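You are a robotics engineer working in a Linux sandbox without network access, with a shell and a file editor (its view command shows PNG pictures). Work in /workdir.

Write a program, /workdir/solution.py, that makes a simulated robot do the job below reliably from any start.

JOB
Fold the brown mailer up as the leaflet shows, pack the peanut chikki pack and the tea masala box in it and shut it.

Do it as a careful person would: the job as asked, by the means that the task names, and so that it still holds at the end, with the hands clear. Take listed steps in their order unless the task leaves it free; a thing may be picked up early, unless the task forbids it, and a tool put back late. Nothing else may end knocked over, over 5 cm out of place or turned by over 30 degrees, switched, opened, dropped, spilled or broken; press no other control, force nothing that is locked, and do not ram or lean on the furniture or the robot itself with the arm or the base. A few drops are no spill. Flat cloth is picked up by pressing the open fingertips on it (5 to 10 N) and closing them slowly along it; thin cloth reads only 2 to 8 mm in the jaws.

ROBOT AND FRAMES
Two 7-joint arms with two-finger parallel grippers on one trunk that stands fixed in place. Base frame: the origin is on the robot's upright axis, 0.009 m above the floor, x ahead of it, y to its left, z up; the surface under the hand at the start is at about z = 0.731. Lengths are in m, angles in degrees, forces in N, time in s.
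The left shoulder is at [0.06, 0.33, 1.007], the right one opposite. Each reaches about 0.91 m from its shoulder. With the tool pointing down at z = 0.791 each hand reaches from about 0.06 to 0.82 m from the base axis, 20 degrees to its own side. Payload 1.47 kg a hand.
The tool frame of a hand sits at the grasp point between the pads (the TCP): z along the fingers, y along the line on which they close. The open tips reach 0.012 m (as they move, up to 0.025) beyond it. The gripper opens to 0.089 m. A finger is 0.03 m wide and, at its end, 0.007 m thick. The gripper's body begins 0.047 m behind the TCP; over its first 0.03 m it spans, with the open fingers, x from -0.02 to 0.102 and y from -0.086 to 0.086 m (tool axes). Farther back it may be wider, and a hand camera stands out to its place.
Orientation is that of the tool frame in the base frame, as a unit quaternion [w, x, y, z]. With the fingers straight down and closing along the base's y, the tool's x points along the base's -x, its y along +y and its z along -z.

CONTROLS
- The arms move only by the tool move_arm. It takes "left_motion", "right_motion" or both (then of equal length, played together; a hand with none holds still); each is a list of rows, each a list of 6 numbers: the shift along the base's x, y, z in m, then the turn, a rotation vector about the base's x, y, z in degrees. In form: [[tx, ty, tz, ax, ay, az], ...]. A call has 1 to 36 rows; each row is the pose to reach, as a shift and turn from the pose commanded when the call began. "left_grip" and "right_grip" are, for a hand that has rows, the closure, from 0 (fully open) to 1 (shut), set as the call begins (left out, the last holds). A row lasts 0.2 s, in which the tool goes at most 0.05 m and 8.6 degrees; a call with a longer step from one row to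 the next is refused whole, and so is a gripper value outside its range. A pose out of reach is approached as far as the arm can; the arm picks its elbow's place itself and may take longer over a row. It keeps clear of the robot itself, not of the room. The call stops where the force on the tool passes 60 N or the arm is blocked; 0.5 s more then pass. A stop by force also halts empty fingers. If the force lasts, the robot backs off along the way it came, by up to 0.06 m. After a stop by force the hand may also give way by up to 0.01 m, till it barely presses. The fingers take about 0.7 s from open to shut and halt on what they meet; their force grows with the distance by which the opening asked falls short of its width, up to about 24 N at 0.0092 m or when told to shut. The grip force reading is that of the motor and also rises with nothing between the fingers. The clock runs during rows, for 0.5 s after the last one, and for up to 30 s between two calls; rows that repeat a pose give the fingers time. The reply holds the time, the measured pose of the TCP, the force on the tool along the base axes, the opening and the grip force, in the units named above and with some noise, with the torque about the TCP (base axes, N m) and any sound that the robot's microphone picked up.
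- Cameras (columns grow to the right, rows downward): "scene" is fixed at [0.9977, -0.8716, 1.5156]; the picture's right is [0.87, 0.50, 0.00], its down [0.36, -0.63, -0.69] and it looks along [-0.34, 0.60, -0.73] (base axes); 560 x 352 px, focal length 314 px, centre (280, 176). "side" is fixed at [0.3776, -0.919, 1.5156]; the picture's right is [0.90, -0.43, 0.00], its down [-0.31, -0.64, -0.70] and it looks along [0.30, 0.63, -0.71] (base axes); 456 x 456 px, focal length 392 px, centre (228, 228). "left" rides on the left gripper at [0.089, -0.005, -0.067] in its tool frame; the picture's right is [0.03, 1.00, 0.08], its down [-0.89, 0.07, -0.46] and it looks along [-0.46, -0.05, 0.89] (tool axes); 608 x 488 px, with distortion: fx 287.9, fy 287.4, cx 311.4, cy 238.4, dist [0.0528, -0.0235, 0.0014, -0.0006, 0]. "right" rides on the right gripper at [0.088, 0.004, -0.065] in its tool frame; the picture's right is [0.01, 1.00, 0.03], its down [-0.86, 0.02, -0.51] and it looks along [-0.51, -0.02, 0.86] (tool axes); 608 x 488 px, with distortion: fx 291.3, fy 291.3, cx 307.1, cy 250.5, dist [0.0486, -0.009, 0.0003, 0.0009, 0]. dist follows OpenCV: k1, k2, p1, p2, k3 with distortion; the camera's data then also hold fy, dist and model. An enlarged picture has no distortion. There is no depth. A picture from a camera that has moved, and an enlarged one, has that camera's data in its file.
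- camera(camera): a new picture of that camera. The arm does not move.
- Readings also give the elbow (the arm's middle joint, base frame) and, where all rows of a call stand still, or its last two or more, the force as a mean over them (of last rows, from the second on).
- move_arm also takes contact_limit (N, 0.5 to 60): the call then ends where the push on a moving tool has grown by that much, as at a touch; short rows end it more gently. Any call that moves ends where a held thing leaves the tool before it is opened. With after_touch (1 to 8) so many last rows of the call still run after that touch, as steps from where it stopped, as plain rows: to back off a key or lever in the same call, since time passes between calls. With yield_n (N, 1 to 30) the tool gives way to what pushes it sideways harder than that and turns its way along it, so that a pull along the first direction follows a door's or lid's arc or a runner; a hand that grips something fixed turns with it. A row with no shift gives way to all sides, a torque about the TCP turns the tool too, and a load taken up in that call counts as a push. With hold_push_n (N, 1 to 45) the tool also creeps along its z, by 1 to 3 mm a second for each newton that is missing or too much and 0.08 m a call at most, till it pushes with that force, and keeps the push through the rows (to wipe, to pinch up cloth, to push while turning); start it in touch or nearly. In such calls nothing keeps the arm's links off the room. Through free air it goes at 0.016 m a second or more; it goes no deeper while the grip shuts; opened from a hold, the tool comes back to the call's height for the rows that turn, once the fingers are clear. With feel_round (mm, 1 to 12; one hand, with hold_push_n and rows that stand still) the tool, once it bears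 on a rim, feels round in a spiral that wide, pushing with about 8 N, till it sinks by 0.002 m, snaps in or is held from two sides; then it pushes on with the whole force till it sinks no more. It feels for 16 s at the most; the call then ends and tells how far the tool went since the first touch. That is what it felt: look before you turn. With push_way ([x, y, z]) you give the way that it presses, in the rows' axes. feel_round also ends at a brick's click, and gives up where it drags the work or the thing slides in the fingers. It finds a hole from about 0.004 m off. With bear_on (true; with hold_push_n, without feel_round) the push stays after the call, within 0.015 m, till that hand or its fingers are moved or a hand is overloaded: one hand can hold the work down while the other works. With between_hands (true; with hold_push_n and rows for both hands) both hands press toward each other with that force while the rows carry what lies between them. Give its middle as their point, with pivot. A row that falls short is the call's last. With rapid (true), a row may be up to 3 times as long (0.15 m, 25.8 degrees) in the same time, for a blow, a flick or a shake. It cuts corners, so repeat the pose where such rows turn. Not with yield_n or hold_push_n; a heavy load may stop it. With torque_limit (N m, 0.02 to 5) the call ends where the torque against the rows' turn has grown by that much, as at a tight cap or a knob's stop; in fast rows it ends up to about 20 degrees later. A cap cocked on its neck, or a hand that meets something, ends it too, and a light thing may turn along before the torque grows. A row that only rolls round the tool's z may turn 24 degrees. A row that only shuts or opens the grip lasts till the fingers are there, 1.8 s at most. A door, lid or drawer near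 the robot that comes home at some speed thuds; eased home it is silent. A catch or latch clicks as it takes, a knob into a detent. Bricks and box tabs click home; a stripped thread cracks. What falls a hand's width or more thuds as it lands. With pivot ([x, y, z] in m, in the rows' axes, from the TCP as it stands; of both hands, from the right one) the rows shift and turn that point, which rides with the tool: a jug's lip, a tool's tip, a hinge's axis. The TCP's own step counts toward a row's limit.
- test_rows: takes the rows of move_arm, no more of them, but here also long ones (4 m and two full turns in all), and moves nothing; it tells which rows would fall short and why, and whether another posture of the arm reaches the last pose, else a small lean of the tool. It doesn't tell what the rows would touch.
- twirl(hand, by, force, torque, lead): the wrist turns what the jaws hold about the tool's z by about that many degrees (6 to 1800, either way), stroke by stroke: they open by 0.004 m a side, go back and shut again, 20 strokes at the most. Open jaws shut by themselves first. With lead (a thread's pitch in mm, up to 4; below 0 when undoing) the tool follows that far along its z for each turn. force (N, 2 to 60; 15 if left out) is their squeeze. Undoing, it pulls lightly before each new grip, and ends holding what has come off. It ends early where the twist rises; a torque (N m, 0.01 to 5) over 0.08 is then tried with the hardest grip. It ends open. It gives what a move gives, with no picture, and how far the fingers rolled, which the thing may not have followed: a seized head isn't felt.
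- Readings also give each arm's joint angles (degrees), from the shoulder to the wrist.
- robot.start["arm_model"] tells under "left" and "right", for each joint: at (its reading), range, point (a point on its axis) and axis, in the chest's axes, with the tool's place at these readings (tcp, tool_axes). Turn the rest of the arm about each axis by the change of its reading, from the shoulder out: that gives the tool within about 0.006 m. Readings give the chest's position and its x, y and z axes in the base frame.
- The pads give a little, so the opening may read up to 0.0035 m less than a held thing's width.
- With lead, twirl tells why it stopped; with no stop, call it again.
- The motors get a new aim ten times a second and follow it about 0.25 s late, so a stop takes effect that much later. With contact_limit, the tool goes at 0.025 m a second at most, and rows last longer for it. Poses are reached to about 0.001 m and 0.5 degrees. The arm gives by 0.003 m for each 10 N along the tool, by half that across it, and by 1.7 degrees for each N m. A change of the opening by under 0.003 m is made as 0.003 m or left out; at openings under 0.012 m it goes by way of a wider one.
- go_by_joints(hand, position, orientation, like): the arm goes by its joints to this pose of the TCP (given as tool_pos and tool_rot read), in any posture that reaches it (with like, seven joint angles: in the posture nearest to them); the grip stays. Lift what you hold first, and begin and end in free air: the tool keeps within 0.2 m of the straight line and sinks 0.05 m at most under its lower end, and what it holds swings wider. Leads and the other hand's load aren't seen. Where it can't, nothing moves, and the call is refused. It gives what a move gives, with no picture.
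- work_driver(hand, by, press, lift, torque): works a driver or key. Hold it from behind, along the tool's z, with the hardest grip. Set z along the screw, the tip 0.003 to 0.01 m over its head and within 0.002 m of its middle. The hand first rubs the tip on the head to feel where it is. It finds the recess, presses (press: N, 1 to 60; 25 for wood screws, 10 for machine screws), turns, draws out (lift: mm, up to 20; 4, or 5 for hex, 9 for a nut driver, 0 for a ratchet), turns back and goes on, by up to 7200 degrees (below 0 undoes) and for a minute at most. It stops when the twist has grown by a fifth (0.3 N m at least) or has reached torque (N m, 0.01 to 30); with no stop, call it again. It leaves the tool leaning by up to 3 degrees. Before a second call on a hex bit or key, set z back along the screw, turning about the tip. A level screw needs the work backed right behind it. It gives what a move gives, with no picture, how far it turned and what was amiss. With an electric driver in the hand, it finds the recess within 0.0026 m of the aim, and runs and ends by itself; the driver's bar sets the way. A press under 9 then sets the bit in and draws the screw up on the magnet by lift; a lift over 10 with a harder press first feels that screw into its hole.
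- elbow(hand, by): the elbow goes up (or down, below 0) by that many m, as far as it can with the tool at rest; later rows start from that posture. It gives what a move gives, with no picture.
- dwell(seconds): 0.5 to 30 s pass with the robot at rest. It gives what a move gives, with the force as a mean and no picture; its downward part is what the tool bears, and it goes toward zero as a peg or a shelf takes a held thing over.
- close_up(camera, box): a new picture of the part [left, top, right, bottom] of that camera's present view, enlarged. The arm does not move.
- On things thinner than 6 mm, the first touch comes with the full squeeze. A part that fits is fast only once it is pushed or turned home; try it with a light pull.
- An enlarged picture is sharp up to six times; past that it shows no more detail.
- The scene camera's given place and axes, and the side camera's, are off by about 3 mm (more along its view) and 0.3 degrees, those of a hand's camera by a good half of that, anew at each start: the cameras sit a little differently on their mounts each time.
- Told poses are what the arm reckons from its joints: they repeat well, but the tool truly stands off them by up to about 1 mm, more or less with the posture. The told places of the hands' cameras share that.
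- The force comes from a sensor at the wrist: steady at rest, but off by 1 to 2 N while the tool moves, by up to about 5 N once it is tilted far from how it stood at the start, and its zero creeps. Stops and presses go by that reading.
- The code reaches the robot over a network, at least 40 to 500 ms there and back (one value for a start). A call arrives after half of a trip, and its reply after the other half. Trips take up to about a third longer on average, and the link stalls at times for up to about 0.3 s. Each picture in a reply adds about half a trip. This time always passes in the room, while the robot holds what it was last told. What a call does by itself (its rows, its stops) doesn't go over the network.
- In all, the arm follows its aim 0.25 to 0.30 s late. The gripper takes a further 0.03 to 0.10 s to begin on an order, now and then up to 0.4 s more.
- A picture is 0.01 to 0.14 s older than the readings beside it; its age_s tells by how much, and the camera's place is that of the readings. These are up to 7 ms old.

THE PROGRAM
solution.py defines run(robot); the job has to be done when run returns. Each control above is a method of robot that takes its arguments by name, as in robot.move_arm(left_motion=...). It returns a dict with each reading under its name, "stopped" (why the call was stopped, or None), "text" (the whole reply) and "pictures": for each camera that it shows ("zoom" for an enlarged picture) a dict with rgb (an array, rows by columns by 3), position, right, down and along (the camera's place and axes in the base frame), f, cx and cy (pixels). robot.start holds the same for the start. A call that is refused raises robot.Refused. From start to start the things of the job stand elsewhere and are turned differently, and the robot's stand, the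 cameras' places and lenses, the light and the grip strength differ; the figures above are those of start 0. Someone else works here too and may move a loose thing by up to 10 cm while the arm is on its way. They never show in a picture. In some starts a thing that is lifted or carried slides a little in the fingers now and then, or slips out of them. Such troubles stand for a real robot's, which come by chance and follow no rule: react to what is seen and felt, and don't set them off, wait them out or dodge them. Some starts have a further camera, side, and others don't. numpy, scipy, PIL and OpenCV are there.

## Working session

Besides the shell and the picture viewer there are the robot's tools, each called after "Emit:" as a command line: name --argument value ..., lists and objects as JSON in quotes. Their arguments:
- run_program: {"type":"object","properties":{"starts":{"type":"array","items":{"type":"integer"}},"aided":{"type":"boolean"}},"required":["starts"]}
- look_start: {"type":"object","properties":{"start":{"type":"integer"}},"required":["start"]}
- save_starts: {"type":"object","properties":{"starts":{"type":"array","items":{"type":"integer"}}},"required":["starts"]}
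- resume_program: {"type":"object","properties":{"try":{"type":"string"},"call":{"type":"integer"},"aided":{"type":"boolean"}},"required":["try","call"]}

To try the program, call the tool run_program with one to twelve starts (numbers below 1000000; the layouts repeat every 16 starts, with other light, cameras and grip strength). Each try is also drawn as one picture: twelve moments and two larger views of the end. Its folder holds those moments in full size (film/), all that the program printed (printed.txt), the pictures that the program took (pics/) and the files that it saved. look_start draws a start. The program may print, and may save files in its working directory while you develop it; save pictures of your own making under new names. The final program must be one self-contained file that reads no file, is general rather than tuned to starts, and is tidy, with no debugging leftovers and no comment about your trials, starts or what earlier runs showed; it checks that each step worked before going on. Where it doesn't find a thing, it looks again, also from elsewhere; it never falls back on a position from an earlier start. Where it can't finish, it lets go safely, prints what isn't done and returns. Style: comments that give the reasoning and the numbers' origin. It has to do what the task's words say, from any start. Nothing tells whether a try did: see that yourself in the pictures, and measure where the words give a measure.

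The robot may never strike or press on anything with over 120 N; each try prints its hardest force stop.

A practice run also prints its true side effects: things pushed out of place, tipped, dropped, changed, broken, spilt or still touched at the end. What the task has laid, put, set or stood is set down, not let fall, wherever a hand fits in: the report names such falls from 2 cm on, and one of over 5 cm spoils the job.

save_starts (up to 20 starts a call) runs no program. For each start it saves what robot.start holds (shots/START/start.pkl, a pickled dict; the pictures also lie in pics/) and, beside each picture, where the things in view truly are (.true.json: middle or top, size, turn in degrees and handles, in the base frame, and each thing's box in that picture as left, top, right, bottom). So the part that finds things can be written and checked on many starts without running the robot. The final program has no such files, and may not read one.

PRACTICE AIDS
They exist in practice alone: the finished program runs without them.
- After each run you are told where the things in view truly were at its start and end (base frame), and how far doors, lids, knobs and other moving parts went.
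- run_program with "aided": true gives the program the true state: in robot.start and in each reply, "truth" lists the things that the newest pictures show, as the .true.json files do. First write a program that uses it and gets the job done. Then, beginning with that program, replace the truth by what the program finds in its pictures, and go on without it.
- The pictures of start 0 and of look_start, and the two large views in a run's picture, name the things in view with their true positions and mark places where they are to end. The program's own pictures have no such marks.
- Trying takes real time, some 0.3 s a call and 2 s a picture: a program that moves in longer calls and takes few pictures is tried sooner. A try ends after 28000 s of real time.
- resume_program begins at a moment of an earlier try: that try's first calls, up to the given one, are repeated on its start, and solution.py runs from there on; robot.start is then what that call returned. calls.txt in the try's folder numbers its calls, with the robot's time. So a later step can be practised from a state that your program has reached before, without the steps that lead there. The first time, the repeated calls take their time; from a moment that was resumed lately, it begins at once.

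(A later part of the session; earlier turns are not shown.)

View /tmp/leaf.png

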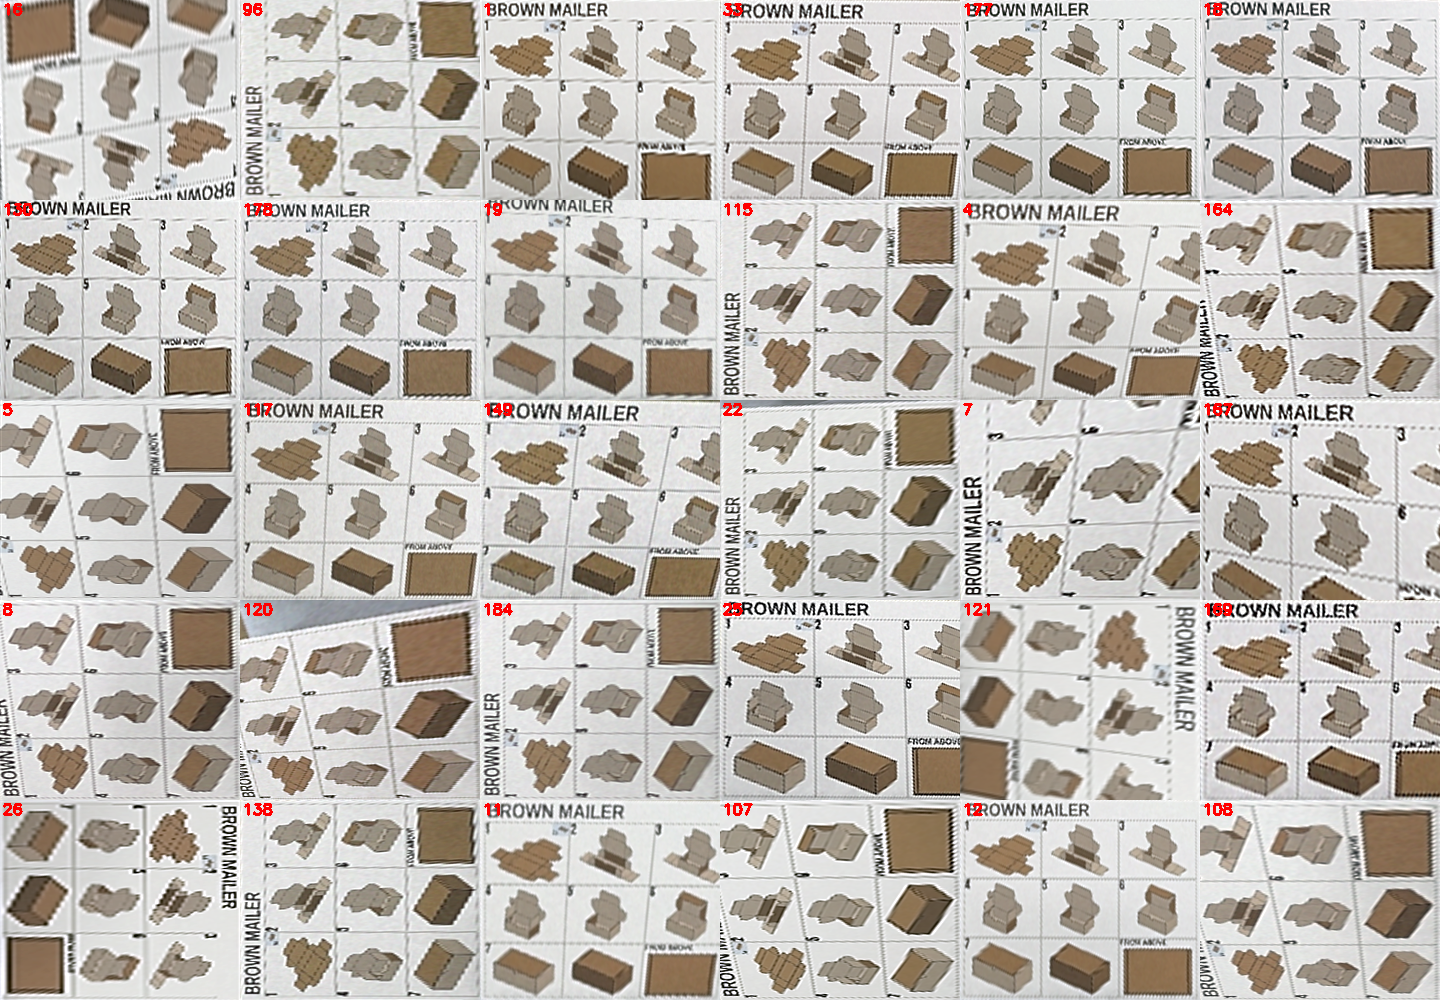

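```bash
cd /workdir && cat dev/p1_core.py dev/p2_eyes.py dev/p3_job.py > solution.py && python3 -m py_compile solution.py && wc solution.py && cat solution.py | sed -n 1,420p
```

```text
 1456  9273 71765 solution.py
"""Fold the brown mailer, pack the peanut chikki pack and the tea masala box in it, and shut it.

The order is the leaflet's: back and front wall, their ears, the side walls rolled in over the ears till their
tabs click into the base, and after the packing the lid's flap, its wings and the lid. One hand holds the mailer
while the other one folds. The card keeps only about 0.6 of a bend beyond its first 20 degrees, so each crease is
bent well past its goal. A hand camera measures the result of each step, and what has not worked is done again.

Lengths are in mm, angles in degrees, forces in N. Strokes are written in the mailer's frame: its origin is on the
table under the middle of the base, u points toward the lid, v to the left and w up.
"""
import re
from contextlib import contextmanager, suppress
from itertools import product

import cv2
import numpy as np
from scipy.ndimage import map_coordinates
from scipy.optimize import least_squares
from scipy.spatial.transform import Rotation

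U, V, W = np.eye(3)


class Failed(Exception):
    """A step did not work."""


def sin(degrees):
    return np.sin(np.radians(degrees))


def cos(degrees):
    return np.cos(np.radians(degrees))


def heading(degrees):
    return np.array([cos(degrees), sin(degrees), 0.0])


def turn(axis, degrees):
    return cv2.Rodrigues(np.asarray(axis, float) * np.radians(degrees))[0]


def turn_between(start, end):
    """Rotation vector, in degrees, that takes one orientation to another."""
    return Rotation.from_matrix(end @ start.T).as_rotvec(degrees=True)


def between(*keys, every=8.0):
    """The keys (numbers or tuples) with more filled in, so that no number changes by more than `every`."""
    keys = np.array(keys, float)
    filled = [keys[0]]
    for a, b in zip(keys, keys[1:]):
        filled += list(np.linspace(a, b, int(np.ceil(np.abs(b - a).max() / every)) + 1)[1:])
    return filled


def grid(*values):
    """All points with the given values of x, y and z; two of each give the corners of a box."""
    return np.stack(np.meshgrid(*values), -1).reshape(-1, 3).astype(float)


# ---------------------------------------------------------------- the things

# Colours are told by weighted sums of log red, green and blue, taken against the grey table, which cancels light
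# and colour cast. In warmth, card is about 0.7. In green, the tea box is 0.25 to 0.6 and card -0.2. Orange also
# weighs brightness, as card in deep shade is as warm as the chikki pack: card stays under 1.0, the pack over 1.2.
WARM, GREEN, ORANGE = np.array([(2.0, -1.0, -1.0), (-1.0, 1.0, 0.0), (2.4, -1.0, -1.0)])

MIDDLE = (570.0, 0.0, 735.0)  # where both arms work best, at the table's nominal height; the search begins there
PACK = (86.0, 44.0, 19.0)  # rough size of either pack, till it is measured
CARD = 3.0  # thickness
RIDGE, WALL = 66.3, 10.0  # height and thickness of a finished side wall


def rectangle(u0, u1, v0, v1):
    return [(u0, v0), (u1, v0), (u1, v1), (u0, v1)]


def blank_panels():
    """The die-cut of this mailer, as measured on the flat blank; the survey checks it against the pictures.
    Gives name: (parent, a point of the crease, the crease's axis, outline)."""
    flap = [(221, -77), (260, -77), (272, -71), (278, -58), (278, 58), (272, 71), (260, 77), (221, 77)]
    ear = [(57, 90), (114.5, 90), (113, 115), (99.5, 139.5), (61, 139.5), (57, 135.5)]
    wing = [(119.5, 81), (215, 81), (197, 136), (163, 136), (144, 123), (128, 106), (121, 92)]
    panels = {
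        'base': (None, None, None, rectangle(-54, 54, -93, 93)),
        'front wall': ('base', (-54, 0), V, rectangle(-117, -54, -90, 90)),
        'back wall': ('base', (54, 0), -V, rectangle(54, 117, -90, 90)),
        'lid': ('back wall', (117, 0), -V, rectangle(117, 221, -81, 81)),
        'tuck flap': ('lid', (221, 0), -V, flap),
    }
    for side, s in (('left ', 1), ('right ', -1)):
        for name, parent, line, outline in (
                ('front ear', 'front wall', 90, [(-u, v) for u, v in ear]),
                ('back ear', 'back wall', 90, ear),
                ('outer wall', 'base', 93, rectangle(-55.5, 55.5, 93, 156)),
                ('wall top', side + 'outer wall', 156, rectangle(-51.5, 51.5, 156, 163.3)),
                ('inner wall', side + 'wall top', 163.3, [(-51, 163.3), (51, 163.3), (48, 223.5), (-48, 223.5)]),
                ('lid wing', 'lid', 81, wing)):
            panels[side + name] = (parent, (0, s * line), s * U, [(u, s * v) for u, v in outline])
    return panels


PANELS = blank_panels()


def panel_place(name, folds):
    """(shift, rotation) that take a panel's flat (u, v, 0) to its mid-plane with the creases at `folds`."""
    parent, point, axis, _ = PANELS[name]
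    if parent is None:
        return W * CARD / 2, np.eye(3)
    shift, rotation = panel_place(parent, folds)
    folded = rotation @ turn(axis, folds.get(name, 0.0))
    return shift + (rotation - folded) @ (*point, 0.0), folded


class Pack:
    """What is known of a pack: the middle of its underside (None till it is seen), its heading and its size."""

    def __init__(self, name, tint, thresholds):
        self.name, self.tint, self.thresholds, self.threshold = name, tint, thresholds, thresholds[0]
        self.origin, self.yaw, self.size = None, 0.0, np.array(PACK)

    def parts(self):
        """Its corners, in the robot's frame."""
        return [self.origin + grid((-0.5, 0.5), (-0.5, 0.5), (0, 1)) * self.size @ turn(W, self.yaw).T]


class Mailer:
    """What is known of the mailer: its frame in the robot's, the angle of each crease, and where the table ends."""

    tint, threshold = WARM, 0.33

    def __init__(self):
        self.origin, self.yaw, self.squared = np.array(MIDDLE), 0.0, False
        self.folds = {name: 0.0 for name in PANELS if name != 'base'}
        self.table_edge = self.outward = None  # a point of the table's front edge, and the way off the table there

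    @property
    def axes(self):
        return turn(W, self.yaw)

    def parts(self):
        """The corners of each panel, in the robot's frame."""
        parts = []
        for name, (*_, outline) in PANELS.items():
            shift, rotation = panel_place(name, self.folds)
            corners = np.array([(u, v, w) for u, v in outline for w in (-CARD / 2, CARD / 2)])
            parts.append(self.origin + (shift + corners @ rotation.T) @ self.axes.T)
        return parts

    def raised(self, name):
        """Whether the panel has left the table."""
        return name != 'base' and (self.folds[name] != 0 or self.raised(PANELS[name][0]))


# ---------------------------------------------------------------- poses: (position of the TCP, rotation matrix)

def tool(camera, front=0.0, out=0.0):
    """Fingers down with the hand's camera toward the heading `camera`; then the hand leans to the front and out."""
    return turn(U, -out) @ turn(V, -front) @ turn(W, camera) @ np.diag([1.0, -1.0, -1.0])


def upright(rotation):
    """The orientation without its lean."""
    return Rotation.align_vectors([-W], [rotation[:, 2]])[0].as_matrix() @ rotation


def tip_z(opening):
    """How far the tips reach past the TCP: they swing on 55 mm links, from 12 mm when open to 25 mm when shut."""
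    return np.sqrt(55.0 ** 2 - (opening / 2 - 9.0) ** 2) - 30.0


def put(point, rotation, local):
    """The pose that brings the tool's point `local` to `point`."""
    return np.asarray(point, float) - rotation @ local, rotation


def moved(pose, by):
    return pose[0] + np.asarray(by, float), pose[1]


def tips_at(point, rotation, opening=0.0):
    """The pose with `point` midway between the fingertips."""
    return put(point, rotation, (0.0, 0.0, tip_z(opening)))


def tip_on(point, rotation, opening=0.0, fingers=(-1, 1), normal=W):
    """The pose in which those fingers (by the sign of their tool y) just touch a face at `point`.
    A tip is 30 mm wide with cut corners, and 6 mm thick with a 13 mm rib that begins 9 mm up."""
    corners = np.array([(s * x, finger * (opening / 2 + y), tip_z(opening) - up)
                        for x, y, up in ((12, 0, 0), (12, 6, 0), (15, 0, 3), (15, 6, 3), (5, 13, 9))
                        for s in (-1, 1) for finger in fingers])
    middle = np.array([0.0, np.mean(fingers) * (opening / 2 + 3), tip_z(opening)])
    standoff = ((middle - corners) @ rotation.T @ normal).max()
    return put(point + standoff * normal, rotation, middle)


def behind(panel, spot, folds, rotation, opening=0.0, fingers=(-1, 1)):
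    """The pose with the tips on a panel's outer face, at the place `spot` of the flat blank."""
    shift, axes = panel_place(panel, folds)
    return tip_on(shift + axes @ (*spot, -CARD / 2), rotation, opening, fingers, -axes[:, 2])


def pinching(panel, spot, folds, flat):
    """The pose with the shut tips on a panel at `spot`. On the flat blank the tool would stand at `flat`."""
    shift, axes = panel_place(panel, folds)
    return tips_at(shift + axes @ (*spot, 0.0), axes @ flat)


def in_rows(poses, step):
    """The way from the first pose through the others, cut into rows that the robot takes (under 8.6 degrees)."""
    rows = []
    for (start, start_rotation), (end, end_rotation) in zip(poses, poses[1:]):
        twist = turn_between(start_rotation, end_rotation)
        count = int(np.ceil(max(np.linalg.norm(end - start) / step, np.linalg.norm(twist) / 8.2, 1.0)))
        rows += [(start + (end - start) * part, turn(twist, part) @ start_rotation)
                 for part in np.arange(1, count + 1) / count]
    return rows


# ---------------------------------------------------------------- the arms

WIDEST = 88.9
STANDBY = np.array([-130.0, 260.0, 230.0])  # in front of and beside the mailer, as high as its open lid


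class Arm:
    """The kinematics of one arm, from the robot's own model of it."""

    def __init__(self, model, chest):
        self.at = np.array(model['at'])
        self.low, self.high = np.array(model['range']).T
        self.points = np.array(model['point']) * 1000 + chest
        self.axes = np.array(model['axis']) / np.linalg.norm(model['axis'], axis=1)[:, None]
        self.tcp = np.array(model['tcp']) * 1000 + chest
        self.tool = Rotation.from_matrix(np.array(model['tool_axes']).T).as_matrix()
        self.shoulder = self.points[1]

    def forward(self, joints):
        """The TCP's position and orientation, their Jacobians, and points along the arm from elbow to hand."""
        shift, rotation, points, axes = np.zeros(3), np.eye(3), [], []
        for point, axis, angle in zip(self.points, self.axes, joints - self.at):
            points.append(shift + rotation @ point)
            axes.append(rotation @ axis)
            rotation = rotation @ turn(axis, angle)
            shift = points[-1] - rotation @ point
        tcp = shift + rotation @ self.tcp
        rotation = rotation @ self.tool
        limb = np.vstack([np.linspace(points[3], points[5], 6), tcp - np.outer((220, 160, 100), rotation[:, 2])])
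        return tcp, rotation, np.cross(axes, tcp - points).T, np.transpose(axes), limb

    def solve(self, pose, joints):
        """The joints nearest to those given that reach a pose, and by how many mm they miss it."""
        lever = 300.0  # mm that weigh as much as a radian: the length of hand and wrist
        for _ in range(40):
            position, rotation, linear, angular, _ = self.forward(joints)
            error = np.r_[(pose[0] - position) / lever, np.radians(turn_between(rotation, pose[1]))]
            if np.linalg.norm(error) * lever < 0.3:
                break
            jacobian = np.vstack([linear / lever, angular])
            step = jacobian.T @ np.linalg.solve(jacobian @ jacobian.T + 1e-3 * np.eye(6), error)
            joints = np.clip(joints + np.degrees(step) * min(1, 0.3 / np.abs(step).max()), self.low, self.high)
        return joints, np.linalg.norm(error) * lever


class Hand:
    """One hand, driven in the mailer's frame. The right one sees that frame mirrored, so each stroke
    is written once, for the left hand and the left half of the blank."""

    def __init__(self, robot, mailer, name):
        self.robot, self.mailer, self.name, self.other = robot, mailer, name, None
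        self.side = 1 if name == 'left' else -1
        self.mirror = np.diag([1.0, self.side, 1.0])
        self.arm = Arm(robot.start['arm_model'][name], np.array(robot.start['chest position']) * 1000)
        self.reply = robot.start
        self.target = self.measured()  # the commanded pose, in the robot's frame
        self.zero = np.zeros(3)  # the force sensor's reading in free air
        self.mount = np.zeros(9)  # the camera's shift and turn on its mount, and the error of the arm's reckoning
        self.load = None  # the force with which it leans on the work
        self.busy = self.carrying = False
        self.clicks = 0

    def own(self, panel):
        """The name of a left-hand panel on this hand's side."""
        return panel.replace('left', self.name)

    def reading(self, what):
        return np.array(self.reply[f'{self.name}_{what}'], float)

    def measured(self):
        return self.reading('tool_pos') * 1000, Rotation.from_quat(np.roll(self.reading('tool_rot'), -1)).as_matrix()

    @property
    def axes(self):
        return self.mailer.axes @ self.mirror

    def local(self, point):
        return (point - self.mailer.origin) @ self.axes

    def to_base(self, pose):
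        return self.mailer.origin + self.axes @ pose[0], self.axes @ pose[1] @ self.mirror

    @property
    def aim(self):
        return self.local(self.target[0]), self.axes.T @ self.target[1] @ self.mirror

    @property
    def position(self):
        return self.local(self.measured()[0])

    @property
    def opening(self):
        return float(self.reading('opening')) * 1000

    @property
    def force(self):
        return self.axes.T @ (self.reading('ft_force') - self.zero)

    def limb(self):
        return self.arm.forward(self.reading('joint angles'))[4]

    def parts(self):
        """Boxes round the fingers and knuckles (the first four), palm, camera and forearm, in the robot's frame."""
        (position, rotation), half, tip = self.measured(), self.opening / 2, tip_z(self.opening)
        boxes = [grid((-x, x), (s * (half - 2), s * y), z) for s in (-1, 1)
                 for x, y, z in ((17, half + 14, (tip - 50, tip + 2)), (10, half / 2 + 66, (-90, tip - 40)))]
        boxes += [grid((-58, 35), (-53, 53), (-170, -45)), grid((30, 115), (-20, 20), (-125, -55))]
        link = grid((-50, 50), (-50, 50), (-50, 50))
        return [position + box @ rotation.T for box in boxes] + [point + link for point in self.limb()[:7]]

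    def go(self, *poses, grip=None, step=40.0, settle=0, touch=None):
        """Move through the poses, `step` mm a row at most, with the jaws going to `grip` mm.
        `settle` rows at the end stand still, which gives the jaws time and a mean force.
        With `touch` the move ends where it meets that force, and tells whether it did; other stops are failures."""
        rows = in_rows([self.target, *map(self.to_base, poses)], step)
        rows += rows[-1:] * settle
        options = {'contact_limit': touch} if touch else {}
        if grip is not None:
            options[self.name + '_grip'] = float(np.clip(1 - grip / WIDEST, 0, 1))
        while rows:
            done, (start, start_rotation) = min(len(rows), 36), self.target
            options[self.name + '_motion'] = [
                np.r_[(position - start) / 1000, turn_between(start_rotation, rotation)].tolist()
                for position, rotation in rows[:done]]
            self.reply = self.robot.move_arm(**options)
            text, stopped = self.reply['text'], self.reply['stopped']
            self.clicks += text.count('click')
            self.target = self.measured() if stopped or 'out of reach' in text else rows[done - 1]
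            if stopped:
                self.other.bear_again(self.reply)
                if 'left the tool' not in text:
                    if touch:
                        return True
                    raise Failed(f'the {self.name} hand was stopped')
                if self.carrying:
                    self.carrying = False
                    raise Failed('the pack slipped out of the fingers')
                # Card that has touched both fingers counts as held, so sliding off it ends a call too: go on.
                row = re.search(r'stopped in row (\d+)', text)
                done = (int(row[1]) if row else done) - 1
            rows = rows[done:]
        return False

    def shift(self, by, **options):
        return self.go(moved(self.aim, by), **options)

    def pinch(self, pose, **options):
        """Shut the jaws on the card."""
        self.go(pose, grip=0, settle=3, **options)
        if not 0.3 * CARD < self.opening < 2.5 * CARD:
            raise Failed(f'the {self.name} hand missed the card')

    def give(self):
        """mm that the tips give way per newton: from the joint servos' stiffness (N m/rad) and the wrist's own."""
        _, rotation, linear, *_ = self.arm.forward(self.reading('joint angles'))
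        servos = linear @ np.diag(1e-3 / np.array([1330, 1330, 880, 880, 880, 700, 700])) @ linear.T
        return self.axes.T @ (servos + rotation @ np.diag([0.17, 0.17, 0.33]) @ rotation.T) @ self.axes

    def bear(self, force, within):
        """Lean on what lies ahead till it pushes back with `force`. False if nothing does within so many mm.
        The arm is the spring, so its aim goes as deep as it gives, and not quite along the force."""
        size, start, self.load = np.linalg.norm(force), self.position, None
        for _ in range(12):
            missing = force - self.force
            if abs(missing @ force) / size < 0.8 + 0.1 * size:
                self.load = force
                return True
            too_far = np.linalg.norm(self.position - start) > within
            if too_far or self.shift(-0.9 * self.give() @ missing, step=4, settle=2, touch=size + 10):
                break
        return False

    def bear_again(self, reply):
        """A stop of the other hand takes this one's push off as well."""
        if self.load is not None:
            self.reply = reply
            self.target = moved(self.measured(), -self.axes @ self.give() @ self.force)
            self.bear(self.load, within=10)

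    def let_up(self):
        """Take the load off the way it was put on, so that nothing is dragged."""
        self.load = None
        self.shift(self.give() @ self.force, step=5)

    def room(self, joints, rows, staying):
        """Degrees left to the nearest joint stop while the arm follows the rows; below 0 if it cannot.
        A joint that has to race (50 degrees a row), as near a straight wrist, counts like a stop, and so does
        nearing the other arm (links 100 mm thick). A hand that is `staying` keeps its arm on its own side."""
        least, other = 25.0, self.other.limb()
        for pose in rows:
            before = joints
            joints, miss = self.arm.solve(self.to_base(pose), before)
            limb = self.arm.forward(joints)[4]
            gap = np.linalg.norm(limb[:, None] - other, axis=2).min() - 100
            if staying:
                gap = min(gap, self.side * limb[0, 1] - 100, self.local(limb[5])[1] - 20)
            least = min(least, *(joints - self.arm.low), *(self.arm.high - joints), 50 - np.abs(joints - before).max(),
                        gap / 2, -miss if miss > 1 else least)
```

Emit:
run_program --starts '[200,201,202,203,204,205,206,207,208,209,210,211]'

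```text
start 200: the program ran to its end; ended at 1269 s after 541 calls; force stops 0; side effects: none; picture: runs/074_start200/film.png
truly, at the start (base frame, m): brown mailer middle [0.594, -0.042, 0.737], turned -77.0 degrees; peanut chikki pack middle [0.73, 0.315, 0.745], turned -106.0 degrees; brown mailer inside top [0.598, -0.041, 0.738], turned -77.0 degrees; tea masala box middle [0.554, -0.292, 0.746], turned -133.0 degrees; brown mailer right front ear middle [0.538, -0.172, 0.737], turned to -0.0 degrees (shut 90.0, open 0.0); brown mailer front wall middle [0.511, -0.062, 0.737], turned to 0.0 degrees (shut 90.0, open 0.0); brown mailer right outer wall middle [0.622, -0.164, 0.737], turned to -0.0 degrees (shut 90.0, open 0.0); cleaner bottle middle [0.674, 0.482, 0.861], turned 81.0 degrees; brown mailer right wall top middle [0.63, -0.198, 0.737], turned to 0.0 degrees (shut 90.0, open 0.0); brown mailer left front ear middle [0.486, 0.049, 0.737], turned to -0.0 degrees (shut 90.0, open 0.0); brown mailer right inner wall middle [0.638, -0.231, 0.737], turned to 0.0 degrees (shut 90.0, open 0.0); brown mailer right back ear middle [0.701, -0.134, 0.737], turned to 0.0 degrees (shut 90.0, open 0.0); brown mailer left outer wall middle [0.565, 0.079, 0.737], turned to -0.0 degrees (shut 90.0, open 0.0); brown mailer back wall middle [0.677, -0.023, 0.737], turned to -0.0 degrees (shut 90.0, open 0.0); brown mailer left wall top middle [0.557, 0.113, 0.737], turned to 0.0 degrees (shut 90.0, open 0.0); brown mailer left inner wall middle [0.549, 0.147, 0.737], turned to 0.0 degrees (shut 90.0, open 0.0)
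truly, at the end (base frame, m): brown mailer middle [0.569, -0.025, 0.737], turned -91.0 degrees; peanut chikki pack middle [0.575, -0.059, 0.748], turned 179.0 degrees; brown mailer inside top [0.573, -0.025, 0.738], turned -91.0 degrees; tea masala box middle [0.583, 0.008, 0.749], turned 0.0 degrees; brown mailer right wall top middle [0.568, -0.115, 0.8], turned to 91.0 degrees (shut 90.0, open 0.0); brown mailer left wall top middle [0.57, 0.065, 0.8], turned to 91.0 degrees (shut 90.0, open 0.0); brown mailer right front ear middle [0.538, -0.115, 0.767], turned to 89.5 degrees (shut 90.0, open 0.0); brown mailer right outer wall middle [0.568, -0.119, 0.769], turned to 89.6 degrees (shut 90.0, open 0.0); brown mailer right lid wing middle [0.569, -0.107, 0.776], turned to 91.8 degrees (shut 90.0, open 0.0); brown mailer right inner wall middle [0.568, -0.112, 0.769], turned to 88.4 degrees (shut 90.0, open 0.0); brown mailer left lid wing middle [0.57, 0.057, 0.776], turned to 89.7 degrees (shut 90.0, open 0.0); brown mailer left front ear middle [0.539, 0.065, 0.767], turned to 89.5 degrees (shut 90.0, open 0.0); brown mailer left outer wall middle [0.57, 0.068, 0.769], turned to 89.6 degrees (shut 90.0, open 0.0); brown mailer right back ear middle [0.598, -0.116, 0.767], turned to 89.5 degrees (shut 90.0, open 0.0); brown mailer left inner wall middle [0.57, 0.061, 0.769], turned to 88.4 degrees (shut 90.0, open 0.0); brown mailer lid middle [0.569, -0.025, 0.799], turned to 89.8 degrees (shut 90.0, open 0.0)
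truly, parts that move: brown mailer right front ear turns from 90 (shut) to 0 (open) degrees: -0 at the start, -0 to 162.1 on the way, 89.5 at the end; brown mailer front wall turns from 90 (shut) to 0 (open) degrees: 0 at the start, 0 to 129.2 on the way, 89.2 at the end; brown mailer right outer wall turns from 90 (shut) to 0 (open) degrees: -0 at the start, -0 to 100.5 on the way, 89.6 at the end; brown mailer right wall top turns from 90 (shut) to 0 (open) degrees: 0 at the start, 0 to 97 on the way, 91 at the end; brown mailer left front ear turns from 90 (shut) to 0 (open) degrees: -0 at the start, -0 to 156.8 on the way, 89.5 at the end; brown mailer right inner wall turns from 90 (shut) to 0 (open) degrees: 0 at the start, 0 to 108.2 on the way, 88.4 at the end; brown mailer right back ear turns from 90 (shut) to 0 (open) degrees: 0 at the start, 0 to 159.8 on the way, 89.5 at the end; brown mailer left outer wall turns from 90 (shut) to 0 (open) degrees: -0 at the start, -0 to 90.5 on the way, 89.6 at the end

start 201: the program ran to its end; ended at 1261 s after 582 calls; force stops 0; side effects: none; picture: runs/074_start201/film.png
truly, at the start (base frame, m): brown mailer middle [0.563, -0.044, 0.748], turned -97.0 degrees; peanut chikki pack middle [0.698, -0.33, 0.756], turned -126.0 degrees; brown mailer inside top [0.567, -0.044, 0.75], turned -97.0 degrees; tea masala box middle [0.592, 0.289, 0.756], turned -89.0 degrees; brown mailer left front ear middle [0.493, 0.079, 0.748], turned to -0.0 degrees (shut 90.0, open 0.0); brown mailer left wall top middle [0.582, 0.115, 0.748], turned to 0.0 degrees (shut 90.0, open 0.0); brown mailer left inner wall middle [0.587, 0.149, 0.748], turned to 0.0 degrees (shut 90.0, open 0.0); brown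 mailer left outer wall middle [0.578, 0.08, 0.748], turned to -0.0 degrees (shut 90.0, open 0.0); brown mailer front wall middle [0.479, -0.034, 0.748], turned to -0.0 degrees (shut 90.0, open 0.0); brown mailer left back ear middle [0.66, 0.059, 0.748], turned to 0.0 degrees (shut 90.0, open 0.0); brown mailer back wall middle [0.648, -0.054, 0.748], turned to -0.0 degrees (shut 90.0, open 0.0); brown mailer right front ear middle [0.466, -0.147, 0.748], turned to -0.0 degrees (shut 90.0, open 0.0); brown mailer left lid wing middle [0.744, 0.04, 0.748], turned to 0.0 degrees (shut 90.0, open 0.0)
truly, at the end (base frame, m): brown mailer middle [0.565, -0.023, 0.748], turned -87.0 degrees; peanut chikki pack middle [0.568, 0.012, 0.759], turned -177.0 degrees; brown mailer inside top [0.569, -0.023, 0.75], turned -87.0 degrees; tea masala box middle [0.577, -0.056, 0.759], turned -177.0 degrees; brown mailer left wall top middle [0.559, 0.067, 0.811], turned to 87.8 degrees (shut 90.0, open 0.0); brown mailer right wall top middle [0.57, -0.113, 0.811], turned to 90.1 degrees (shut 90.0, open 0.0); brown mailer left front ear middle [0.529, 0.065, 0.779], turned to 89.5 degrees (shut 90.0, open 0.0); brown mailer left outer wall middle [0.559, 0.07, 0.78], turned to 89.6 degrees (shut 90.0, open 0.0); brown mailer left lid wing middle [0.561, 0.058, 0.786], turned to 91.6 degrees (shut 90.0, open 0.0); brown mailer left inner wall middle [0.56, 0.063, 0.78], turned to 91.6 degrees (shut 90.0, open 0.0); brown mailer right lid wing middle [0.57, -0.104, 0.786], turned to 92.9 degrees (shut 90.0, open 0.0); brown mailer right front ear middle [0.539, -0.115, 0.779], turned to 89.5 degrees (shut 90.0, open 0.0); brown mailer right outer wall middle [0.57, -0.116, 0.78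], turned to 89.6 degrees (shut 90.0, open 0.0); brown mailer left back ear middle [0.589, 0.069, 0.778], turned to 89.5 degrees (shut 90.0, open 0.0); brown mailer right inner wall middle [0.57, -0.109, 0.78], turned to 89.2 degrees (shut 90.0, open 0.0); brown mailer lid middle [0.565, -0.023, 0.809], turned to 90.8 degrees (shut 90.0, open 0.0)
truly, parts that move: brown mailer left front ear turns from 90 (shut) to 0 (open) degrees: -0 at the start, -0 to 162.1 on the way, 89.5 at the end; brown mailer left wall top turns from 90 (shut) to 0 (open) degrees: 0 at the start, 0 to 88.6 on the way, 87.8 at the end; brown mailer left inner wall turns from 90 (shut) to 0 (open) degrees: 0 at the start, 0 to 112.2 on the way, 91.6 at the end; brown mailer left outer wall turns from 90 (shut) to 0 (open) degrees: -0 at the start, -0 to 101.1 on the way, 89.6 at the end; brown mailer front wall turns from 90 (shut) to 0 (open) degrees: -0 at the start, -0 to 130.8 on the way, 89.2 at the end; brown mailer left back ear turns from 90 (shut) to 0 (open) degrees: 0 at the start, 0 to 159.1 on the way, 89.5 at the end; brown mailer back wall turns from 90 (shut) to 0 (open) degrees: -0 at the start, -0 to 130.8 on the way, 91.2 at the end; brown mailer right front ear turns from 90 (shut) to 0 (open) degrees: -0 at the start, -0 to 157 on the way, 89.5 at the end
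Trying the peanut chikki pack again: the pack slipped out of the fingers.

start 202: the program ran to its end; ended at 1147 s after 521 calls; force stops 0; side effects: none; picture: runs/074_start202/film.png
truly, at the start (base frame, m): brown mailer middle [0.595, 0.019, 0.742], turned -90.0 degrees; peanut chikki pack middle [0.676, 0.361, 0.749], turned -72.0 degrees; brown mailer inside top [0.599, 0.019, 0.744], turned -90.0 degrees; tea masala box middle [0.723, -0.296, 0.75], turned -81.0 degrees; brown mailer left front ear middle [0.511, 0.132, 0.742], turned to -0.0 degrees (shut 90.0, open 0.0); brown mailer left inner wall middle [0.595, 0.213, 0.742], turned to 0.0 degrees (shut 90.0, open 0.0); brown mailer left wall top middle [0.595, 0.178, 0.742], turned to 0.0 degrees (shut 90.0, open 0.0); brown mailer left outer wall middle [0.595, 0.144, 0.742], turned to -0.0 degrees (shut 90.0, open 0.0); brown mailer front wall middle [0.51, 0.019, 0.742], turned to -0.0 degrees (shut 90.0, open 0.0); brown mailer left back ear middle [0.679, 0.132, 0.742], turned to 0.0 degrees (shut 90.0, open 0.0); steel water bottle middle [0.772, -0.451, 0.854], turned -118.0 degrees
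truly, at the end (base frame, m): brown mailer middle [0.582, -0.001, 0.742], turned -94.0 degrees; peanut chikki pack middle [0.583, -0.037, 0.752], turned 174.0 degrees; brown mailer inside top [0.586, -0.001, 0.744], turned -94.0 degrees; tea masala box middle [0.597, 0.031, 0.753], turned -4.0 degrees; brown mailer right wall top middle [0.575, -0.091, 0.805], turned to 90.7 degrees (shut 90.0, open 0.0); brown mailer left wall top middle [0.589, 0.089, 0.805], turned to 91.4 degrees (shut 90.0, open 0.0); brown mailer right front ear middle [0.545, -0.088, 0.773], turned to 89.5 degrees (shut 90.0, open 0.0); brown mailer right outer wall middle [0.575, -0.094, 0.774], turned to 89.6 degrees (shut 90.0, open 0.0); brown mailer right lid wing middle [0.577, -0.082, 0.781], turned to 91.5 degrees (shut 90.0, open 0.0); brown mailer right inner wall middle [0.576, -0.087, 0.774], turned to 88.7 degrees (shut 90.0, open 0.0); brown mailer left lid wing middle [0.59, 0.08, 0.781], turned to 91.8 degrees (shut 90.0, open 0.0); brown mailer left front ear middle [0.559, 0.091, 0.773], turned to 89.5 degrees (shut 90.0, open 0.0); brown mailer left outer wall middle [0.59, 0.092, 0.774], turned to 89.6 degrees (shut 90.0, open 0.0); brown mailer right back ear middle [0.605, -0.093, 0.772], turned to 89.5 degrees (shut 90.0, open 0.0); brown mailer lid middle [0.583, -0.001, 0.804], turned to 90.4 degrees (shut 90.0, open 0.0); brown mailer left inner wall middle [0.589, 0.085, 0.774], turned to 87.9 degrees (shut 90.0, open 0.0)
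truly, parts that move: brown mailer left front ear turns from 90 (shut) to 0 (open) degrees: -0 at the start, -0 to 156.8 on the way, 89.5 at the end; brown mailer left inner wall turns from 90 (shut) to 0 (open) degrees: 0 at the start, 0 to 109.3 on the way, 87.9 at the end; brown mailer left wall top turns from 90 (shut) to 0 (open) degrees: 0 at the start, 0 to 99.2 on the way, 91.4 at the end; brown mailer left outer wall turns from 90 (shut) to 0 (open) degrees: -0 at the start, -0 to 90.5 on the way, 89.6 at the end; brown mailer front wall turns from 90 (shut) to 0 (open) degrees: -0 at the start, -0 to 129 on the way, 89.3 at the end; brown mailer left back ear turns from 90 (shut) to 0 (open) degrees: 0 at the start, 0 to 155 on the way, 89.5 at the end; brown mailer right inner wall turns from 90 (shut) to 0 (open) degrees: 0 at the start, 0 to 108.6 on the way, 88.7 at the end; brown mailer right front ear turns from 90 (shut) to 0 (open) degrees: -0 at the start, -0 to 161.8 on the way, 89.5 at the end

start 203: the program ran to its end; ended at 1210 s after 552 calls; force stops 0; side effects: none; picture: runs/074_start203/film.png
truly, at the start (base frame, m): brown mailer middle [0.581, -0.009, 0.739], turned -106.0 degrees; peanut chikki pack middle [0.739, -0.256, 0.747], turned -125.0 degrees; brown mailer inside top [0.585, -0.01, 0.74], turned -106.0 degrees; tea masala box middle [0.622, 0.304, 0.747], turned -99.0 degrees; brown mailer left front ear middle [0.533, 0.124, 0.739], turned to -0.0 degrees (shut 90.0, open 0.0); brown mailer front wall middle [0.5, 0.015, 0.739], turned to -0.0 degrees (shut 90.0, open 0.0); brown mailer left wall top middle [0.626, 0.144, 0.739], turned to 0.0 degrees (shut 90.0, open 0.0); brown mailer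 left outer wall middle [0.617, 0.111, 0.739], turned to -0.0 degrees (shut 90.0, open 0.0); brown mailer left inner wall middle [0.636, 0.177, 0.739], turned to 0.0 degrees (shut 90.0, open 0.0); steel tumbler middle [0.571, 0.508, 0.79], turned 6.0 degrees
truly, at the end (base frame, m): brown mailer middle [0.57, 0.003, 0.739], turned -88.0 degrees; peanut chikki pack middle [0.572, 0.038, 0.75], turned 2.0 degrees; brown mailer inside top [0.574, 0.003, 0.74], turned -88.0 degrees; tea masala box middle [0.58, -0.031, 0.75], turned -179.0 degrees; brown mailer left wall top middle [0.567, 0.093, 0.802], turned to 87.7 degrees (shut 90.0, open 0.0); brown mailer right wall top middle [0.573, -0.087, 0.802], turned to 91.3 degrees (shut 90.0, open 0.0); brown mailer left front ear middle [0.536, 0.092, 0.769], turned to 89.5 degrees (shut 90.0, open 0.0); brown mailer left outer wall middle [0.567, 0.097, 0.77], turned to 89.6 degrees (shut 90.0, open 0.0); brown mailer left lid wing middle [0.568, 0.085, 0.778], turned to 90.7 degrees (shut 90.0, open 0.0); brown mailer left inner wall middle [0.567, 0.09, 0.771], turned to 91.7 degrees (shut 90.0, open 0.0); brown mailer right lid wing middle [0.573, -0.079, 0.778], turned to 90.2 degrees (shut 90.0, open 0.0); brown mailer right front ear middle [0.542, -0.088, 0.769], turned to 89.5 degrees (shut 90.0, open 0.0); brown mailer right outer wall middle [0.573, -0.09, 0.77], turned to 89.6 degrees (shut 90.0, open 0.0); brown mailer right inner wall middle [0.572, -0.083, 0.77], turned to 88.1 degrees (shut 90.0, open 0.0); brown mailer left back ear middle [0.597, 0.094, 0.768], turned to 89.5 degrees (shut 90.0, open 0.0); brown mailer lid middle [0.57, 0.003, 0.801], turned to 90.1 degrees (shut 90.0, open 0.0)
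truly, parts that move: brown mailer left front ear turns from 90 (shut) to 0 (open) degrees: -0 at the start, -0 to 162.4 on the way, 89.5 at the end; brown mailer front wall turns from 90 (shut) to 0 (open) degrees: -0 at the start, -0 to 127.9 on the way, 89.3 at the end; brown mailer left wall top turns from 90 (shut) to 0 (open) degrees: 0 at the start, 0 to 88.7 on the way, 87.7 at the end; brown mailer left outer wall turns from 90 (shut) to 0 (open) degrees: -0 at the start, -0 to 102.3 on the way, 89.6 at the end; brown mailer left inner wall turns from 90 (shut) to 0 (open) degrees: 0 at the start, 0 to 108 on the way, 91.7 at the end; brown mailer right front ear turns from 90 (shut) to 0 (open) degrees: -0 at the start, -0 to 156.8 on the way, 89.5 at the end; brown mailer left back ear turns from 90 (shut) to 0 (open) degrees: 0 at the start, 0 to 159.4 on the way, 89.5 at the end; brown mailer right inner wall turns from 90 (shut) to 0 (open) degrees: 0 at the start, 0 to 109.6 on the way, 88.1 at the end

start 204: the program ran to its end; ended at 1180 s after 546 calls; force stops 0; side effects: none; picture: runs/074_start204/film.png
truly, at the start (base frame, m): brown mailer middle [0.593, -0.021, 0.738], turned -80.0 degrees; peanut chikki pack middle [0.574, -0.325, 0.744], turned -109.0 degrees; brown mailer inside top [0.596, -0.02, 0.739], turned -80.0 degrees; tea masala box middle [0.658, 0.285, 0.746], turned -80.0 degrees; brown mailer right front ear middle [0.53, -0.147, 0.738], turned to -0.0 degrees (shut 90.0, open 0.0); brown mailer front wall middle [0.509, -0.036, 0.738], turned to 0.0 degrees (shut 90.0, open 0.0); brown mailer right outer wall middle [0.615, -0.144, 0.738], turned to -0.0 degrees (shut 90.0, open 0.0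); brown mailer right wall top middle [0.621, -0.178, 0.738], turned to 0.0 degrees (shut 90.0, open 0.0); brown mailer right inner wall middle [0.627, -0.212, 0.738], turned to 0.0 degrees (shut 90.0, open 0.0); brown mailer left front ear middle [0.49, 0.077, 0.738], turned to -0.0 degrees (shut 90.0, open 0.0); brown mailer right back ear middle [0.695, -0.118, 0.738], turned to 0.0 degrees (shut 90.0, open 0.0); brown mailer back wall middle [0.677, -0.005, 0.738], turned to -0.0 degrees (shut 90.0, open 0.0); brown mailer left outer wall middle [0.57, 0.103, 0.738], turned to -0.0 degrees (shut 90.0, open 0.0)
truly, at the end (base frame, m): brown mailer middle [0.583, -0.011, 0.738], turned -90.0 degrees; peanut chikki pack middle [0.587, 0.023, 0.747], turned 0.0 degrees; brown mailer inside top [0.587, -0.011, 0.739], turned -90.0 degrees; tea masala box middle [0.592, -0.045, 0.749], turned 179.0 degrees; brown mailer right wall top middle [0.583, -0.102, 0.801], turned to 91.9 degrees (shut 90.0, open 0.0); brown mailer left wall top middle [0.584, 0.079, 0.801], turned to 89.9 degrees (shut 90.0, open 0.0); brown mailer right front ear middle [0.553, -0.101, 0.768], turned to 89.5 degrees (shut 90.0, open 0.0); brown mailer right outer wall middle [0.583, -0.105, 0.769], turned to 89.6 degrees (shut 90.0, open 0.0); brown mailer right lid wing middle [0.585, -0.092, 0.777], turned to 92.5 degrees (shut 90.0, open 0.0); brown mailer right inner wall middle [0.583, -0.098, 0.769], turned to 87.5 degrees (shut 90.0, open 0.0); brown mailer left lid wing middle [0.585, 0.07, 0.777], turned to 91.9 degrees (shut 90.0, open 0.0); brown mailer left front ear middle [0.553, 0.079, 0.768], turned to 89.5 degrees (shut 90.0, open 0.0); brown mailer left outer wall middle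 [0.584, 0.082, 0.769], turned to 89.6 degrees (shut 90.0, open 0.0); brown mailer right back ear middle [0.613, -0.101, 0.768], turned to 89.5 degrees (shut 90.0, open 0.0); brown mailer left inner wall middle [0.584, 0.075, 0.77], turned to 89.5 degrees (shut 90.0, open 0.0); brown mailer lid middle [0.585, -0.011, 0.8], turned to 90.3 degrees (shut 90.0, open 0.0)
truly, parts that move: brown mailer right front ear turns from 90 (shut) to 0 (open) degrees: -0 at the start, -0 to 161.3 on the way, 89.5 at the end; brown mailer front wall turns from 90 (shut) to 0 (open) degrees: 0 at the start, 0 to 131.3 on the way, 89.5 at the end; brown mailer right outer wall turns from 90 (shut) to 0 (open) degrees: -0 at the start, -0 to 102.8 on the way, 89.6 at the end; brown mailer right wall top turns from 90 (shut) to 0 (open) degrees: 0 at the start, 0 to 99.2 on the way, 91.9 at the end; brown mailer right inner wall turns from 90 (shut) to 0 (open) degrees: 0 at the start, 0 to 104.2 on the way, 87.5 at the end; brown mailer left front ear turns from 90 (shut) to 0 (open) degrees: -0 at the start, -0 to 156.1 on the way, 89.5 at the end; brown mailer right back ear turns from 90 (shut) to 0 (open) degrees: 0 at the start, 0 to 158.3 on the way, 89.5 at the end; brown mailer back wall turns from 90 (shut) to 0 (open) degrees: -0 at the start, -0 to 130.7 on the way, 90.3 at the end

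start 205: the program ran to its end; ended at 1171 s after 528 calls; force stops 0; side effects: none; picture: runs/074_start205/film.png
truly, at the start (base frame, m): brown mailer middle [0.589, -0.074, 0.739], turned -73.0 degrees; peanut chikki pack middle [0.679, 0.268, 0.746], turned -116.0 degrees; brown mailer inside top [0.593, -0.073, 0.74], turned -73.0 degrees; tea masala box middle [0.689, -0.37, 0.748], turned -66.0 degrees; brown mailer left inner wall middle [0.531, 0.111, 0.739], turned to 0.0 degrees (shut 90.0, open 0.0); brown mailer left wall top middle [0.541, 0.079, 0.739], turned to 0.0 degrees (shut 90.0, open 0.0); brown mailer left front ear middle [0.475, 0.01, 0.739], turned to -0.0 degrees (shut 90.0, open 0.0); brown mailer left outer wall middle [0.552, 0.045, 0.739], turned to -0.0 degrees (shut 90.0, open 0.0); brown mailer left back ear middle [0.635, 0.06, 0.739], turned to 0.0 degrees (shut 90.0, open 0.0); brown mailer front wall middle [0.507, -0.099, 0.739], turned to -0.0 degrees (shut 90.0, open 0.0); dish gel refill middle [0.708, -0.579, 0.851], turned -174.0 degrees; brown mailer left lid wing middle [0.719, 0.077, 0.739], turned to 0.0 degrees (shut 90.0, open 0.0)
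truly, at the end (base frame, m): brown mailer middle [0.579, -0.056, 0.739], turned -90.0 degrees; peanut chikki pack middle [0.588, -0.089, 0.749], turned -180.0 degrees; brown mailer inside top [0.583, -0.056, 0.74], turned -90.0 degrees; tea masala box middle [0.588, -0.021, 0.751], turned 1.0 degrees; brown mailer right wall top middle [0.58, -0.146, 0.802], turned to 89.9 degrees (shut 90.0, open 0.0); brown mailer left wall top middle [0.579, 0.035, 0.802], turned to 91.4 degrees (shut 90.0, open 0.0); brown mailer right front ear middle [0.549, -0.146, 0.769], turned to 89.5 degrees (shut 90.0, open 0.0); brown mailer right outer wall middle [0.58, -0.149, 0.771], turned to 89.6 degrees (shut 90.0, open 0.0); brown mailer right lid wing middle [0.581, -0.137, 0.777], turned to 91.2 degrees (shut 90.0, open 0.0); brown mailer right inner wall middle [0.58, -0.142, 0.771], turned to 89.4 degrees (shut 90.0, open 0.0); brown mailer left lid wing middle [0.58, 0.026, 0.777], turned to 89.8 degrees (shut 90.0, open 0.0); brown mailer left front ear middle [0.548, 0.034, 0.769], turned to 89.5 degrees (shut 90.0, open 0.0); brown mailer left outer wall middle [0.579, 0.038, 0.771], turned to 89.6 degrees (shut 90.0, open 0.0); brown mailer left inner wall middle [0.579, 0.031, 0.771], turned to 88.0 degrees (shut 90.0, open 0.0); brown mailer right back ear middle [0.609, -0.146, 0.769], turned to 89.5 degrees (shut 90.0, open 0.0); brown mailer lid middle [0.58, -0.056, 0.8], turned to 91.0 degrees (shut 90.0, open 0.0)
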